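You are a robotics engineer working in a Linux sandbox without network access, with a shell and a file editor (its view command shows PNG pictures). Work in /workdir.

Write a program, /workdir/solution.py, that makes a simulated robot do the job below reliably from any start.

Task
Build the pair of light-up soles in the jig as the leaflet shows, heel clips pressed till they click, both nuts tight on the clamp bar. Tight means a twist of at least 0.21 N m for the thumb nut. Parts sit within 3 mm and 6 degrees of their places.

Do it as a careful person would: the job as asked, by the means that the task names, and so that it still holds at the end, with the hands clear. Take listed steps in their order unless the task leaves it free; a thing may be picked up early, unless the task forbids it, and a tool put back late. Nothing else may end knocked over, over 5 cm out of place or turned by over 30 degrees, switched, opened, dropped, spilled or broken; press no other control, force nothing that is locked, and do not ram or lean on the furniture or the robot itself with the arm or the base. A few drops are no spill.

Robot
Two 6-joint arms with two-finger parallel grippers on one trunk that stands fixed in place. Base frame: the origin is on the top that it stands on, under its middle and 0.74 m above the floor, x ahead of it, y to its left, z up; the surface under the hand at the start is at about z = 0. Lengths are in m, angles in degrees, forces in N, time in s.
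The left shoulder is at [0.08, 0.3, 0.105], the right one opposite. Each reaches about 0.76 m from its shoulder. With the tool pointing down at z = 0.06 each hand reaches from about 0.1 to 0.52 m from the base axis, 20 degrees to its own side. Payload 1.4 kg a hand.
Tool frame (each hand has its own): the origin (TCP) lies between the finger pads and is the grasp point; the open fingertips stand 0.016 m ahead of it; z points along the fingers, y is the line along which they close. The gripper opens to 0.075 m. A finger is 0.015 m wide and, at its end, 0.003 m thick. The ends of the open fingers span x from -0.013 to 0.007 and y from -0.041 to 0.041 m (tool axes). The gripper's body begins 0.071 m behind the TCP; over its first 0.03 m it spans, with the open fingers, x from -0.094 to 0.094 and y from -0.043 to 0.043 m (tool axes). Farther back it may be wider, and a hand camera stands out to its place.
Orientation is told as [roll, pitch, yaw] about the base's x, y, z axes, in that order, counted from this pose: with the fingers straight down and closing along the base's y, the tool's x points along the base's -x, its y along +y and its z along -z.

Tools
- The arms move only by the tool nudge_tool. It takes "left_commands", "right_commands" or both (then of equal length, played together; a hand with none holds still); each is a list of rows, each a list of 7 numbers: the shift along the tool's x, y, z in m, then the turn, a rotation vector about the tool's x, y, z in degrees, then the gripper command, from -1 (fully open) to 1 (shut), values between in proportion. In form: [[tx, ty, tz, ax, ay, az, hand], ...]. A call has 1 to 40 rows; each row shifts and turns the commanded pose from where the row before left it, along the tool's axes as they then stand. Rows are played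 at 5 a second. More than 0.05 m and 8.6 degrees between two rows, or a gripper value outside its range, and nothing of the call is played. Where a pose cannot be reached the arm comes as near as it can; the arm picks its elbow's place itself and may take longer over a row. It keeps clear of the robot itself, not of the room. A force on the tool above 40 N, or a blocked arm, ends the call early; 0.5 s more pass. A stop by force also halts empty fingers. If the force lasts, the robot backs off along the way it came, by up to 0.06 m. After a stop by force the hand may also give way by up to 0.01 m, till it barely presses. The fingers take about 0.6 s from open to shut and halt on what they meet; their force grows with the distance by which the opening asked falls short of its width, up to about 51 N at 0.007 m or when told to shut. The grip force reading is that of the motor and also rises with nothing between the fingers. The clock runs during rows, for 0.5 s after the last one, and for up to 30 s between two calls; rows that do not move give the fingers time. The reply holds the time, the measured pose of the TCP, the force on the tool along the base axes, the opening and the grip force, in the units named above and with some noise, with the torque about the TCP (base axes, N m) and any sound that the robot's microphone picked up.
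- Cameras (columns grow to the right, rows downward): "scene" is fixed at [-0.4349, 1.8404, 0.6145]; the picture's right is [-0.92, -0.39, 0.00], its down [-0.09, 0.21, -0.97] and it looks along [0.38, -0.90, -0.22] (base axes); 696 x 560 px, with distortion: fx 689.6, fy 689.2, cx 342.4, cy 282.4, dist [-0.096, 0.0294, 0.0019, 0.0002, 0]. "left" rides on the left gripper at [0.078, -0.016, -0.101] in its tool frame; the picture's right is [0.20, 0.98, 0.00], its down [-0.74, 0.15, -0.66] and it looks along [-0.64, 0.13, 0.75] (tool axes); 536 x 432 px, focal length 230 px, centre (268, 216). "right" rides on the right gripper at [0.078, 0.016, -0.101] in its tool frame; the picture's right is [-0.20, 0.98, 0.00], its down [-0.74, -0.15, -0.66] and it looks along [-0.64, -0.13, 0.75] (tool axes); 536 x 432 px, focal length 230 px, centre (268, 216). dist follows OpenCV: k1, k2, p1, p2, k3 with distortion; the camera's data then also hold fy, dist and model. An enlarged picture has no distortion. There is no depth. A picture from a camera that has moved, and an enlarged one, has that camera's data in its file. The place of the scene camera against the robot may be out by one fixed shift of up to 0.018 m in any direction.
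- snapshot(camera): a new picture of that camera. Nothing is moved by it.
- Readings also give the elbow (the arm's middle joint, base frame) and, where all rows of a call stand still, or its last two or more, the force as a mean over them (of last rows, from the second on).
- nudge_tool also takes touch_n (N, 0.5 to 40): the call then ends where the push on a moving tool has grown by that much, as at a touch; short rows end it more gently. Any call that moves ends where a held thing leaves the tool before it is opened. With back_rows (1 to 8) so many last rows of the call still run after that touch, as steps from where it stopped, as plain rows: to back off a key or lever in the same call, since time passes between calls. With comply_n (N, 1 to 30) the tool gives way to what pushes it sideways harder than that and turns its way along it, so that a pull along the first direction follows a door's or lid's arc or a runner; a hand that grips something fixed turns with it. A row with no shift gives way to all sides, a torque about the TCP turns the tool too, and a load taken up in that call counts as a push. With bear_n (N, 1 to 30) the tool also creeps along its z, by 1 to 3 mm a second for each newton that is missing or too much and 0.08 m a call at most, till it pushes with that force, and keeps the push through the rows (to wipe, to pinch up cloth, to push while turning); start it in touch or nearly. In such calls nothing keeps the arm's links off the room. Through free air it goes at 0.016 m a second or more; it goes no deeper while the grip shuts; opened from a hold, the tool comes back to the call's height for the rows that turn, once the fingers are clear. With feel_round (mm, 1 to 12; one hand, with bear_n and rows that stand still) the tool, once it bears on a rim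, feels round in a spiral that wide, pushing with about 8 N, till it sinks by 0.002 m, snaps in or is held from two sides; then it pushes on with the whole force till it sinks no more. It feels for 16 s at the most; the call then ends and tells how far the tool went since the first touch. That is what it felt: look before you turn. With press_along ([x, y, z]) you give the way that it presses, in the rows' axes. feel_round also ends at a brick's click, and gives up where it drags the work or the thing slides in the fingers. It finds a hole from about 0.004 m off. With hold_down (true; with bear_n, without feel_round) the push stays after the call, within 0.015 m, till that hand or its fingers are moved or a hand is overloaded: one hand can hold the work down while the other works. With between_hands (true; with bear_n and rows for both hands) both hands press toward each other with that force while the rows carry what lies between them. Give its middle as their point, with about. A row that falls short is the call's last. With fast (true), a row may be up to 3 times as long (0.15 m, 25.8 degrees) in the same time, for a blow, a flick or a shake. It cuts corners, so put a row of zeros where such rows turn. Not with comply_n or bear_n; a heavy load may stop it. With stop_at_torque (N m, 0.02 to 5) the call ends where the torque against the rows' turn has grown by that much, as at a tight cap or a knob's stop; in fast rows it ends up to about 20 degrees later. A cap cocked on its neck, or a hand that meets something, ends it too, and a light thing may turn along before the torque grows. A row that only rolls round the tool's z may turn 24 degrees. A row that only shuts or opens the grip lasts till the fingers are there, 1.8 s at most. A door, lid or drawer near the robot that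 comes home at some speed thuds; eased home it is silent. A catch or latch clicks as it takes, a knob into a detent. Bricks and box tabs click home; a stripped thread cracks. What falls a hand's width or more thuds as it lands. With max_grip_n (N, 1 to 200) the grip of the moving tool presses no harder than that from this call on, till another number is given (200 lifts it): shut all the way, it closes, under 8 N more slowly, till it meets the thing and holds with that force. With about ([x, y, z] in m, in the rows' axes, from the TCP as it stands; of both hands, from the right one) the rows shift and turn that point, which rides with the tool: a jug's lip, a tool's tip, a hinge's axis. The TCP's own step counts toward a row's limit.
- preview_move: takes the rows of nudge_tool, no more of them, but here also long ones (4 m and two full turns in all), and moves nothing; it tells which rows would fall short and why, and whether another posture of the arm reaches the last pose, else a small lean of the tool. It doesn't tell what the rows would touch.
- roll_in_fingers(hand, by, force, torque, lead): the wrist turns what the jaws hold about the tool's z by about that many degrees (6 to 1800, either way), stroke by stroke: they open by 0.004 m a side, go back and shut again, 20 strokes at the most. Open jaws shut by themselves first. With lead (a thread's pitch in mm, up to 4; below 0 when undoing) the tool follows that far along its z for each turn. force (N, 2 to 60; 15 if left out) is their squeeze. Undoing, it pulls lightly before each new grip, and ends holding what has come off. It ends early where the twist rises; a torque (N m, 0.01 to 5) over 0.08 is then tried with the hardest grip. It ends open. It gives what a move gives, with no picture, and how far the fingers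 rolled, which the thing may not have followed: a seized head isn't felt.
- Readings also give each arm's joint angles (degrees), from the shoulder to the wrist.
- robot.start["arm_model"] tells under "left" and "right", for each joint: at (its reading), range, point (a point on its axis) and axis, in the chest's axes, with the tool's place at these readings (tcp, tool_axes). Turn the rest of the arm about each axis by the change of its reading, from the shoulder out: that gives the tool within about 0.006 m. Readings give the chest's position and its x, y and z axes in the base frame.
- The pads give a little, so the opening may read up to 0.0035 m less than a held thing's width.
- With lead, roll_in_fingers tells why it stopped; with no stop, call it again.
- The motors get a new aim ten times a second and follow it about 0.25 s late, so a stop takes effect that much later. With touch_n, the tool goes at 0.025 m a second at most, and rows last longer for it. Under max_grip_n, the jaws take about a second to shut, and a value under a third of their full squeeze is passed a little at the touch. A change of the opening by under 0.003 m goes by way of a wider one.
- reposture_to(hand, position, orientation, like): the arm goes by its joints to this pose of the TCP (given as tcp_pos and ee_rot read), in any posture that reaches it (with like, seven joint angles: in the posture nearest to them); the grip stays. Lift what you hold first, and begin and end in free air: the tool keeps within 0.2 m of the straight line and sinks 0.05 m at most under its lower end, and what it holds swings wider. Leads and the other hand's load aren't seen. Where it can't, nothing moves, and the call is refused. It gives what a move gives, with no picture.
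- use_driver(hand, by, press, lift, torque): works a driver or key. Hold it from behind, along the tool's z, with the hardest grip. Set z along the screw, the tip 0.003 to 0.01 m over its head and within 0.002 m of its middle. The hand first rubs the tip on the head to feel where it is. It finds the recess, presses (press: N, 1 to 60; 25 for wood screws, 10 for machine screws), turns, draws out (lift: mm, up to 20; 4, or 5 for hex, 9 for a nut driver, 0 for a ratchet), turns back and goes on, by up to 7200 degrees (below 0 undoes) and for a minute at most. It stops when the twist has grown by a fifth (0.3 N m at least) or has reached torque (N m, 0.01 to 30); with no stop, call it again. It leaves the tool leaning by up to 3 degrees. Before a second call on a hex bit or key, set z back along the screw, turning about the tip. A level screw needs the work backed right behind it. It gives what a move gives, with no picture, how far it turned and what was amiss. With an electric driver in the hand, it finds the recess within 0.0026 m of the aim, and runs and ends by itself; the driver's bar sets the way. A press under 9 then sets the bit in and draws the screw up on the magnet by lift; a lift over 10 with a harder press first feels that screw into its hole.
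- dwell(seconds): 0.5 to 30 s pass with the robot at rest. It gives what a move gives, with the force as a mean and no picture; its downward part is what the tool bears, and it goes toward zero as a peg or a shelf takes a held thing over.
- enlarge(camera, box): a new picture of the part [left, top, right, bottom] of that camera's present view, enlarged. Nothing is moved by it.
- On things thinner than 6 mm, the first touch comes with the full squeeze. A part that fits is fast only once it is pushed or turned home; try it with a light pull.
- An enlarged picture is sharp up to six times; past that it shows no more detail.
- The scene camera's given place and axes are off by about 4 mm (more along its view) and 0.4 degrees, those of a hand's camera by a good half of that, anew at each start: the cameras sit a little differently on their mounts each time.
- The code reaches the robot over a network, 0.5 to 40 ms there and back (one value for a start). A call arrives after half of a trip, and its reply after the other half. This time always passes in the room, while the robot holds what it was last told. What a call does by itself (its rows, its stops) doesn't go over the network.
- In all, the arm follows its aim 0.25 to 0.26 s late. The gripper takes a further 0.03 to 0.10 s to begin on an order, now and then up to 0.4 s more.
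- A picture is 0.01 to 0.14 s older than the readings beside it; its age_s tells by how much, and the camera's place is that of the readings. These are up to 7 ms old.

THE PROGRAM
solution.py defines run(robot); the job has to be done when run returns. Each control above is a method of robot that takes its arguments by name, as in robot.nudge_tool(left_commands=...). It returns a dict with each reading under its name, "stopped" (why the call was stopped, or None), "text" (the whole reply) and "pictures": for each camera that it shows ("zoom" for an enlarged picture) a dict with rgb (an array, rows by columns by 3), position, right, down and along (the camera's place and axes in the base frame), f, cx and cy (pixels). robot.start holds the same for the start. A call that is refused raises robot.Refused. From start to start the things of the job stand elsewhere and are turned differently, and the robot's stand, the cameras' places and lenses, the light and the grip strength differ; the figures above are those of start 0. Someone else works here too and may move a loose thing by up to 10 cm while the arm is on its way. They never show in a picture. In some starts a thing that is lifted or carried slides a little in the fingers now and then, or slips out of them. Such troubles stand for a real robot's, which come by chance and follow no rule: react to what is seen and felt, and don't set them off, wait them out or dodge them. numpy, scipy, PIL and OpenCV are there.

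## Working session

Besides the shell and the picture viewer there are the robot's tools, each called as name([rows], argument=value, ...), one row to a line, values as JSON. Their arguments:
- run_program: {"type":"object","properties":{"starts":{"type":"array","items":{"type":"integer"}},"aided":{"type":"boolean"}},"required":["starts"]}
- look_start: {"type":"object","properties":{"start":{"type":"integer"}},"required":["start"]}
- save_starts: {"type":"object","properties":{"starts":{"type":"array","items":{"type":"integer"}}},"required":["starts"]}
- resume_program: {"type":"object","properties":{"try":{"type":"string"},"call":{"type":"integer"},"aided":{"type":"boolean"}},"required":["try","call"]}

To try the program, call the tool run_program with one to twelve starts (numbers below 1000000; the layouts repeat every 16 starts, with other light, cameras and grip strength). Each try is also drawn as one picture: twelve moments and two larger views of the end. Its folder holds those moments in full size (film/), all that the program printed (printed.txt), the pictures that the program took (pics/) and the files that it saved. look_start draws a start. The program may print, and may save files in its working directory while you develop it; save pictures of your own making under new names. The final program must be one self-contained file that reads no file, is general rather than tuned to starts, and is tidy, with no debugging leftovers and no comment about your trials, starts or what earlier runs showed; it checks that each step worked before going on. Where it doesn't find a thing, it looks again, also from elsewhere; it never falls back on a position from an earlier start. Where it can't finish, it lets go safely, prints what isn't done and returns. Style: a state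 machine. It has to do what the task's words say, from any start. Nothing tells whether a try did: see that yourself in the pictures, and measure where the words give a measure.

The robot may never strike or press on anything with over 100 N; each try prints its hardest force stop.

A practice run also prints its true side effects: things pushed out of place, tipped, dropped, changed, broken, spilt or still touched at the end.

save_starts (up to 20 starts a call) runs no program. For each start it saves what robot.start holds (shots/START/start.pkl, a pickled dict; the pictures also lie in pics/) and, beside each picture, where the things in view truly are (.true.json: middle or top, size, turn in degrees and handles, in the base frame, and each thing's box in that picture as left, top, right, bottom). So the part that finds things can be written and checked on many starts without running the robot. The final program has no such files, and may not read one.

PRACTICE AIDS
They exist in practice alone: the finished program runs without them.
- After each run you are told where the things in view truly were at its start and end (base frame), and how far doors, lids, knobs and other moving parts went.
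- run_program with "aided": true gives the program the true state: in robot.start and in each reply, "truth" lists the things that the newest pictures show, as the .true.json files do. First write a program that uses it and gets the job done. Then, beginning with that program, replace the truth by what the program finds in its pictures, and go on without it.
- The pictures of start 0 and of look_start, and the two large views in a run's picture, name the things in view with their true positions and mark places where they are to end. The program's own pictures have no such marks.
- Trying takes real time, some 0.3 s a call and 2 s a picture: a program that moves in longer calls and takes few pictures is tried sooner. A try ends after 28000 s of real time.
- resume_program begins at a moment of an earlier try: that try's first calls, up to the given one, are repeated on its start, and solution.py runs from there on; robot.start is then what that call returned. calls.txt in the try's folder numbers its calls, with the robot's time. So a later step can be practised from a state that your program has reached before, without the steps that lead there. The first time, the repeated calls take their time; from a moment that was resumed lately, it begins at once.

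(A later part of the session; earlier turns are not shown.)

View /workdir/tmp/off/v0771_jig1.5.png

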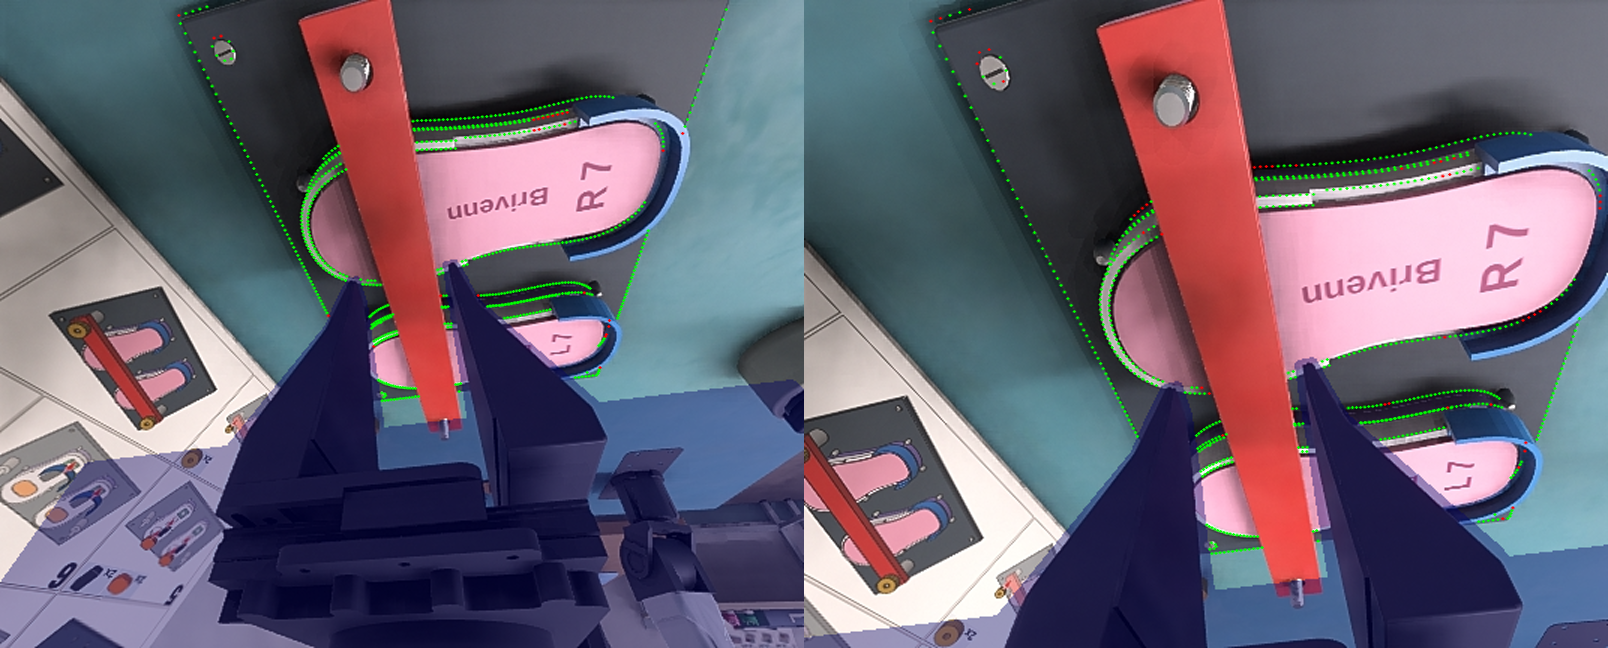

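```bash
cd /workdir; cat src/b_vision.py
```

```text
# -------------------------------------------------------------------------------------- shapes

TOP, FOOT, LIGHT_PAINT, DARK_PAINT, SHINY = range(5)
COLOURS = ("bench", "slate", "lilac", "white", "green", "black", "orange", "blue", "pink", "red",
           "gold", "brass", "steel")


class Solid:
    """Height maps of the top and the underside of a body, for testing lines of sight."""
    CELL = 0.5

    def __init__(self, layers):
        points = np.vstack([loop for loop, _, _ in layers])
        self.low = np.r_[points.min(0) - 1, min(layer[1] for layer in layers)]
        self.high = np.r_[points.max(0) + 1, max(layer[2] for layer in layers)]
        size = np.ceil((self.high - self.low)[:2] / self.CELL).astype(int) + 1
        self.bottom = np.full(size[::-1], 1.0, np.float32)
        self.top = np.zeros(size[::-1], np.float32)
        for loop, bottom, top in layers:
            corners = [np.round((loop - self.low[:2]) / self.CELL * 16).astype(np.int32)]
            cv2.fillPoly(self.bottom, corners, float(bottom), shift=4)
            cv2.fillPoly(self.top, corners, float(top), shift=4)
        empty = cv2.dilate((self.top <= self.bottom).astype(np.uint8), np.ones((3, 3))) > 0
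        self.top = cv2.erode(self.top, np.ones((3, 3)))
        self.top[empty] = -1

    def contains(self, points):
        cell = np.round((points[..., :2] - self.low[:2]) / self.CELL).astype(int)
        col = np.clip(cell[..., 0], 0, self.top.shape[1] - 1)
        row = np.clip(cell[..., 1], 0, self.top.shape[0] - 1)
        return (points[..., 2] > self.bottom[row, col]) & (points[..., 2] < self.top[row, col])

    def hides(self, points, eye):
        ray = eye - points
        ray[np.abs(ray) < 1e-6] = 1e-6
        first, second = (self.low - points) / ray, (self.high - points) / ray
        enter = np.maximum(np.minimum(first, second).max(1), 0.5 / np.linalg.norm(ray, axis=1))
        leave = np.minimum(np.maximum(first, second).min(1), 1)
        hit = enter < leave
        along = enter[hit, None] + (leave - enter)[hit, None] * np.linspace(0.01, 0.99, 28)
        hit[hit] = self.contains(points[hit, None] + along[..., None] * ray[hit, None]).any(1)
        return hit


class Shape:
    """A body as a camera sees it: points along its edges. It is described in millimetres.

    Each row of `edges` holds a point, the tangent, the direction into the face of known colour,
    the kind of edge, the colour and the length of edge that the point stands for.
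    """

    def __init__(self, colour, outline, height, spacing=2.0):
        self.colour, self.outline, self.spacing = colour, outline, spacing
        self.height, self.radius = height * MM, np.linalg.norm(outline, axis=1).max() * MM
        self.edges = np.zeros((0, 12))
        self.walls, self.solids, self.layers = [], [], []
        self.roughness = 0.2 * MM

    def edge(self, loop, z, kind=TOP, colour=None, closed=True):
        """Adds a level edge; its face lies to the left of the way in which it runs."""
        ends = np.vstack([loop, loop[:1]]) if closed else np.asarray(loop)
        length = np.r_[0, np.cumsum(np.linalg.norm(np.diff(ends, axis=0), axis=1))]
        count = max(3, int(round(length[-1] / self.spacing)))
        at = (np.arange(count) + 0.5) * length[-1] / count

        def point(offset):
            return np.c_[np.interp(at + offset, length, ends[:, 0]),
                         np.interp(at + offset, length, ends[:, 1])]

        tangent = np.c_[unit(point(0.3) - point(-0.3)), np.zeros(count)]
        inward = np.tile(UP, (count, 1)) if kind == FOOT else np.cross(UP, tangent)
        tags = [kind, COLOURS.index(colour or self.colour), length[-1] / count]
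        rows = np.c_[point(0), np.full(count, z), tangent, inward, np.tile(tags, (count, 1))]
        self.edges = np.vstack([self.edges, rows])

    def line(self, start, end, inward):
        """Adds a straight edge in any direction."""
        count = max(2, int(np.linalg.norm(end - start) / self.spacing))
        tags = [*unit(end - start), *inward, TOP, COLOURS.index(self.colour), self.spacing]
        self.edges = np.vstack([self.edges, [[*(start + share * (end - start)), *tags]
                                             for share in np.linspace(0.15, 0.8, count)]])

    def wall(self, loop, bottom, top, colour=None, closed=True):
        """Adds an upright wall, whose outline depends on where it is seen from."""
        self.walls.append((loop, bottom, top, COLOURS.index(colour or self.colour), closed))

    def block(self, loop, bottom, top):
        self.edge(loop, top)
        self.edge(loop, bottom, FOOT)
        self.wall(loop, bottom, top)

    def solid(self, *layers):
        """Adds matter from layers (loop, underside, top), later ones drawn over earlier ones."""
        self.layers += layers
        self.solids.append(Solid(layers))

    def edges_seen_from(self, eye):
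        edges = self.edges
        outward = np.cross(edges[:, 3:6], UP)
        facing = np.sum(outward * unit(eye - edges[:, :3]), 1)
        rows = [edges[np.where(edges[:, 9] == FOOT, facing > 0.12, eye[2] > edges[:, 2])]]
        for loop, bottom, top, colour, closed in self.walls:
            along = unit(np.roll(loop, -1, 0) - loop)
            front = np.sum(np.c_[along[:, 1], -along[:, 0]] * (eye[:2] - loop), 1) > 0
            for i in np.flatnonzero(front != np.roll(front, 1)):
                before = along[i - 1]
                convex = before[0] * along[i, 1] - before[1] * along[i, 0] > 0
                if convex and (closed or 0 < i < len(loop) - 1):
                    inward = along[i] if front[i] else -before
                    inward = unit(inward + 0.5 * np.array([-along[i, 1], along[i, 0]]))
                    count = max(2, int((top - bottom) / self.spacing))
                    heights = bottom + (top - bottom) * np.linspace(0.15, 0.85, count)
                    rows.append([[*loop[i], z, *UP, *inward, 0, FOOT, colour, self.spacing]
                                 for z in heights])
        return np.vstack(rows)


# -------------------------------------------------------------------------------------- vision

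BENCH_CHROMA = np.array([-0.38, 0.08])
NEARBY = tuple(itertools.product((0, 3, -3), repeat=2))


def ramp(values, low, high):
    return np.clip((values - low) / (high - low), 0, 1)


def chroma(rgb):
    logs = np.log(np.maximum(rgb, 0) + 6.0)
    return logs[..., 0] - logs[..., 1], logs[..., 2] - logs[..., 1]


def bench_colour(rgb):
    """The colour of the bench top in a picture; None if too little of it shows."""
    pixels = cv2.blur(rgb, (3, 3))[::3, ::3].reshape(-1, 3).astype(np.float32)
    tints = np.stack(chroma(pixels), 1)
    centre = BENCH_CHROMA
    for radius in (0.16, 0.12, 0.09, 0.07):
        near = np.linalg.norm(tints - centre, axis=1) < radius
        if near.sum() < 400:
            return None
        centre = np.median(tints[near], 0)
    return np.median(pixels[near], 0)


def likeness(colour, rgb, bench):
    """How much pixels look like the named colour (0 to 1), given the colour of the bench."""
    cast = (np.array(chroma(bench)) - BENCH_CHROMA).tolist()
    red, blue = chroma(rgb)
    red, blue = red - cast[0], blue - cast[1]
    light = rgb[..., 1] / float(bench[1])
    grey = (ramp(red, -0.27, -0.19) * ramp(red, 0.16, 0.08)
            * ramp(blue, 0.30, 0.22) * ramp(blue, -0.25, -0.12))
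    if colour == "bench":
        return (ramp(red, -0.2, -0.28) * ramp(red, -0.75, -0.6)
                * ramp(blue, -0.12, -0.03) * ramp(blue, 0.3, 0.2))
    if colour == "slate":
        return grey * ramp(light, 1.3, 1.0)
    if colour == "white":
        return grey * ramp(light, 0.45, 0.8)
    if colour == "black":
        bluest = 0.125 + 0.1 * ramp(light, 0.3, 0.15)
        return ramp(light, 0.72, 0.54) * ramp(blue - red - bluest, 0.04, -0.04) * ramp(red, 0.3, 0.15)
    if colour == "steel":
        return ramp(red, -0.3, -0.2) * ramp(red, 0.35, 0.2) * ramp(blue, -0.4, -0.2)
    if colour == "lilac":
        return ramp(blue, 0.16, 0.3) * ramp(red, -0.25, -0.1)
    if colour == "green":
        return ramp(blue, -0.08, -0.2) * ramp(red, -0.3, -0.45)
    if colour == "blue":
        return ramp(blue, 0.2, 0.32) * ramp(red, -0.25, -0.42)
    if colour == "pink":
        return (ramp(red, 0.04, 0.13) * ramp(red, 0.75, 0.6)
                * ramp(blue, -0.08, 0.02) * ramp(blue - red, 0.2, 0.1))
    if colour == "red":
        return ramp(red, 0.4, 0.6) * ramp(blue, -0.45, -0.3)
    if colour == "orange":
        return ramp(blue, -0.3, -0.5) * ramp(red, 0.33, 0.43)
    brass = ramp(blue, -0.25, -0.5)
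    return brass if colour == "brass" else brass * ramp(red, 0.48, 0.38) * ramp(red, -0.45, -0.3)


class Picture:
    """A camera's picture; `free` marks the pixels that the gripper does not cover."""

    def __init__(self, shot, bench):
        self.rgb = shot["rgb"]
        self.focal = shot["f"]
        self.centre = np.array([shot["cx"], shot["cy"]]) - 0.5
        self.size = np.array(self.rgb.shape[1::-1])
        self.bench = bench
        self.free = np.ones(self.rgb.shape[:2], np.uint8)

    def mask(self, colour):
        smooth = cv2.GaussianBlur(self.rgb.astype(np.float32), (0, 0), 0.6)
        return likeness(colour, smooth, self.bench) > 0.5

    def bare(self):
        return self.mask("bench")

    def project(self, points):
        return self.focal * points[..., :2] / np.maximum(points[..., 2:], 1e-3) + self.centre

    def rays(self, pixels):
        flat = (np.asarray(pixels, float) - self.centre) / self.focal
        return np.concatenate([flat, np.ones_like(flat[..., :1])], -1)

    def shows(self, pixels, margin=2):
        inside = ((pixels > margin) & (pixels < self.size - 1 - margin)).all(-1)
        cell = np.clip(pixels.round(), 0, self.size - 1).astype(int)
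        return inside & (self.free[cell[..., 1], cell[..., 0]] > 0)

    def sample(self, pixels):
        return cv2.remap(self.rgb.astype(np.float32), pixels.astype(np.float32), None,
                         cv2.INTER_LINEAR, borderMode=cv2.BORDER_REPLICATE)

    def cover(self, points, margin):
        hull = cv2.convexHull(self.project(points).round().clip(-9000, 9000).astype(np.int32))
        cv2.fillConvexPoly(self.free, hull, 0)
        cv2.polylines(self.free, [hull], True, 0, max(1, int(2 * margin * self.focal)))

    def match_edges(self, edges, reach):
        """Looks across each edge for the step in colour that belongs to it.

        Gives the pixel that was found, the direction of the search and the strength of the find.
        """
        pixel = self.project(edges[:, :3])
        along = unit(self.project(edges[:, :3] + 1e-4 * edges[:, 3:6]) - pixel)
        across = np.c_[along[:, 1], -along[:, 0]]
        inward = self.project(edges[:, :3] + 1e-4 * edges[:, 6:9]) - pixel
        across *= -np.sign(np.sum(across * inward, 1) + 1e-12)[:, None]
        limit = np.clip(reach * self.focal / edges[:, 2], 1.6, 28)
        span = int(np.ceil(limit.max())) + 3
        offsets = np.arange(-span, span + 0.1, 0.5)
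        line = pixel[:, None] + offsets[None, :, None] * across[:, None]
        rgb = sum(self.sample(line + side * along[:, None]) for side in (-1.2, 0, 1.2)) / 3
        inner, outer = rgb[:, :-6], rgb[:, 6:]
        slope = rgb[:, 4:-2] - rgb[:, 2:-4]
        steep = np.linalg.norm(slope, axis=2)
        darker = ramp((inner - outer).sum(2) / (inner.sum(2) + 30), 0.0, 0.05)
        score = np.zeros_like(steep)
        for colour in np.unique(edges[:, 10]).astype(int):
            rows = edges[:, 10] == colour
            like = likeness(COLOURS[colour], rgb[rows], self.bench)
            top = (edges[rows, 9] == TOP)[:, None]
            alike = like[:, 6:] * (1 - top * (0.5 + 0.5 * darker[rows]))
            score[rows] = 0.25 + 0.75 * like[:, :-6] * (1 - alike)
        light, dark = edges[:, 9] == LIGHT_PAINT, edges[:, 9] == DARK_PAINT
        score[light] = darker[light]
        score[dark] = ramp((outer - inner).sum(2) / (outer.sum(2) + 30), 0.0, 0.05)[dark]
        score[edges[:, 9] == SHINY] = 1
        grain = 5 + 0.06 * np.minimum(inner.mean(2), outer.mean(2))
        score *= steep ** 2 / (steep ** 2 + grain ** 2)
        peak = (steep >= np.roll(steep, 1, 1)) & (steep > np.roll(steep, -1, 1))
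        offsets = offsets[3:-3]
        score *= peak & (np.abs(offsets) <= limit[:, None])
        score[:, [0, -1]] = 0
        best = np.argmax(score * np.exp(-0.7 * (offsets / limit[:, None]) ** 2), 1)
        best = best.clip(1, len(offsets) - 2)
        rows = np.arange(len(edges))
        before, at, after = (steep[rows, best + k] for k in (-1, 0, 1))
        fine = np.clip(0.25 * (before - after) / np.minimum(before - 2 * at + after, -1e-6),
                       -0.25, 0.25)
        found = pixel + (offsets[best] + fine)[:, None] * across
        return found, across, score[rows, best] * self.shows(found)


def visible_edges(bodies, others):
    """The edge points of bodies (shape, pose in the camera) that nothing hides, in the camera."""
    rows = []
    for shape, frame in bodies:
        edges = shape.edges_seen_from(inverse(frame)[:3, 3] / MM)
        edges[:, :3] = apply(frame, edges[:, :3] * MM)
        edges[:, 3:6] = edges[:, 3:6] @ frame[:3, :3].T
        edges[:, 6:9] = edges[:, 6:9] @ frame[:3, :3].T
        rows.append(edges)
    edges = np.vstack(rows)
    edges = edges[(edges[:, 2] > 0.02) & (np.abs(edges[:, :2]).max(1) < 1.3 * edges[:, 2])]
    for shape, frame in list(bodies) + list(others):
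        back = inverse(frame)
        for solid in shape.solids:
            edges = edges[~solid.hides(apply(back, edges[:, :3]) / MM, back[:3, 3] / MM)]
    return edges


class Fit:
    """The outcome of `fit_edges`.

    `frame` is where the pivot is seen from the camera; `step` is its shift and turn, in its own
    frame, and `spread` their covariance. `seen` is the length of
    edge in view (mm) and `support` the part of it that was found where it belongs.
    """

    def __init__(self, pivot, step, spread, seen, support):
        self.frame = pivot @ moved(np.eye(4), step)
        self.step, self.spread, self.seen, self.support = step, spread, seen, support


def fit_edges(pictures, bodies, pivot, doubt, reach, others=(), start=None):
    """Moves bodies, as one, till their edges lie on those in pictures taken from one place.

    `doubt` holds the six standard deviations of their pose in the frame `pivot`, `reach` is how
    far off their edges may be at first, and `others` are bodies that may hide them.
    """
    prior = np.diag(1 / np.square(doubt))
    step = np.zeros(6) if start is None else np.array(start, float)
    to_pivot, weight, seen, support = inverse(pivot), prior, 0.0, 0.0
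    pictures = sorted(pictures, key=lambda picture: -picture.focal)
    reaches = [reach]
    while reaches[-1] > 1.2 * MM:
        reaches.append(reaches[-1] * 0.62)
    for reach in reaches + [1.0 * MM]:
        change = pivot @ moved(np.eye(4), step) @ to_pivot
        edges = visible_edges([(shape, change @ frame) for shape, frame in bodies], others)
        matches, seen = [], 0.0
        for picture in pictures:
            mine = picture.shows(picture.project(edges[:, :3]), 4)
            if mine.any():
                found, across, strength = picture.match_edges(edges[mine], reach)
                matches.append(np.c_[
                    apply(to_pivot @ inverse(change), edges[mine, :3]), picture.rays(found)[:, :2],
                    across, strength, edges[mine, 11], np.full(mine.sum(), picture.focal)])
            edges = edges[~mine]
        if not matches:
            return Fit(pivot, step, np.linalg.inv(prior), 0.0, 0.0)
        matches = np.vstack(matches)
        local, ray, across = matches[:, :3], matches[:, 3:5], matches[:, 5:7]
        strength, length, focal = matches[:, 7:].T
        for _ in range(4):
            turned = local @ turn(step[3:]).T
            point = apply(pivot, turned + step[:3])
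            flat = point[:, :2] / point[:, 2:]
            miss = np.sum((ray - flat) * across, 1) * point[:, 2]
            normal = np.c_[across, -np.sum(across * flat, 1)] @ pivot[:3, :3]
            slopes = np.c_[normal, np.cross(turned, normal)]
            noise = np.hypot(bodies[0][0].roughness, 0.3 * point[:, 2] / focal)
            scale = np.maximum(1.5 * noise, 0.4 * reach)
            trust = ramp(strength, 0.08, 0.5) / (1 + (miss / scale) ** 2) ** 2
            weights = trust * length / 8 / np.maximum(noise, 0.25 * reach) ** 2
            weight = prior + slopes.T @ (slopes * weights[:, None])
            step = step + np.linalg.solve(weight, slopes.T @ (weights * miss) - prior @ step)
        seen = length.sum()
        support = length[(strength > 0.15) & (np.abs(miss) < 2.5 * noise)].sum() / seen
    return Fit(pivot, step, np.linalg.inv(weight), seen, support)


def fit_with_care(pictures, bodies, pivot, doubt, reach, others=(), shifts=NEARBY):
    """As `fit_edges`, but a poor fit is tried again from some shifted poses."""
    best = fit_edges(pictures, bodies, pivot, doubt, reach, others)
    for x, y in shifts:
        if best.support > 0.92:
            break
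        start = [x * MM, y * MM, 0, 0, 0, 0]
        fit = fit_edges(pictures, bodies, pivot, doubt, 2 * MM, others, start)
        best = fit if fit.support > best.support + 0.02 else best
    return best


def blobs(picture, colour, smallest=12):
    """The patches of a colour: for each its pixels and the share of bench around it."""
    mask = (picture.mask(colour) & picture.free).astype(np.uint8)
    if colour in ("black", "white", "slate"):
        mask = cv2.morphologyEx(mask, cv2.MORPH_OPEN, np.ones((3, 3)))
    count, labels, stats, _ = cv2.connectedComponentsWithStats(
        cv2.morphologyEx(mask, cv2.MORPH_CLOSE, np.ones((3, 3))))
    for label, (left, top, width, height, area) in enumerate(stats[1:], 1):
        if area >= smallest:
            corner = np.maximum([left - 6, top - 6], 0)
            box = np.s_[corner[1]:top + height + 6, corner[0]:left + width + 6]
            pixels = np.argwhere(labels[box] == label)[:, ::-1].astype(np.int32)
            hull = cv2.fillConvexPoly(np.zeros_like(mask[box]), cv2.convexHull(pixels), 1)
            ring = cv2.dilate(hull, np.ones((11, 11))) > cv2.dilate(hull, np.ones((5, 5)))
            ring &= picture.free[box] > 0
            yield pixels + corner, picture.bare[box][ring].mean() if ring.any() else 0.0


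def on_plane(picture, camera, pixels, height):
    """Where the lines of sight through pixels meet a level plane."""
    rays = picture.rays(pixels) @ camera[:3, :3].T
    return camera[:3, 3] + rays * ((height - camera[2, 3]) / np.minimum(rays[..., 2:], -1e-3))


def plan_view(picture, camera, centre, height, cells, cell):
    """A level plane as seen from above: its colours, which cells show, and where they are."""
    steps = (np.arange(2 * cells + 1) - cells) * cell
    grid = np.stack([*np.meshgrid(centre[0] + steps, centre[1] + steps),
                     np.full((len(steps), len(steps)), height)], -1)
    points = apply(inverse(camera), grid)
    pixels = picture.project(points).clip(-9000, 9000)
    return picture.sample(pixels), picture.shows(pixels, 0) & (points[..., 2] > 0.01), grid


def match_outline(picture, camera, shape, centre, base, leeway, yaws):
    """Slides and turns a shape's silhouette over the picture near a point of a level plane.

    Gives for each yaw the best match as (score up to 1, pose).
    """
    cell = np.clip(shape.radius / 30, 1 * MM, 4 * MM)
    top = base + shape.height
    sweep = (camera[:2, 3] - centre[:2]) * shape.height / (camera[2, 3] - base)
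    half = int((shape.radius + np.linalg.norm(sweep)) / cell) + 5
    rgb, shown, grid = plan_view(picture, camera, centre, top, half + int(leeway / cell), cell)
    like = (likeness(shape.colour, rgb, picture.bench) * shown).astype(np.float32)
    inside = (like - likeness("bench", rgb, picture.bench) * shown).astype(np.float32)
    results = []
    for yaw in yaws:
        outline = shape.outline * MM @ turn([0, 0, yaw])[:2, :2].T
        template = np.zeros((2 * half + 1, 2 * half + 1), np.uint8)
        for share in np.linspace(0, 1, 9):
            corners = ((outline + share * sweep) / cell + half) * 16
            cv2.fillPoly(template, [corners.round().astype(np.int32)], 1, shift=4)
        ring = cv2.dilate(template, np.ones((9, 9))) - template
        scores = (cv2.matchTemplate(inside, template.astype(np.float32), cv2.TM_CCORR)
                  - cv2.matchTemplate(like, ring.astype(np.float32), cv2.TM_CCORR))
        _, score, _, (col, row) = cv2.minMaxLoc(scores / template.sum())
        results.append((score, flat_pose(*grid[row + half, col + half, :2], base, yaw)))
    return results
```

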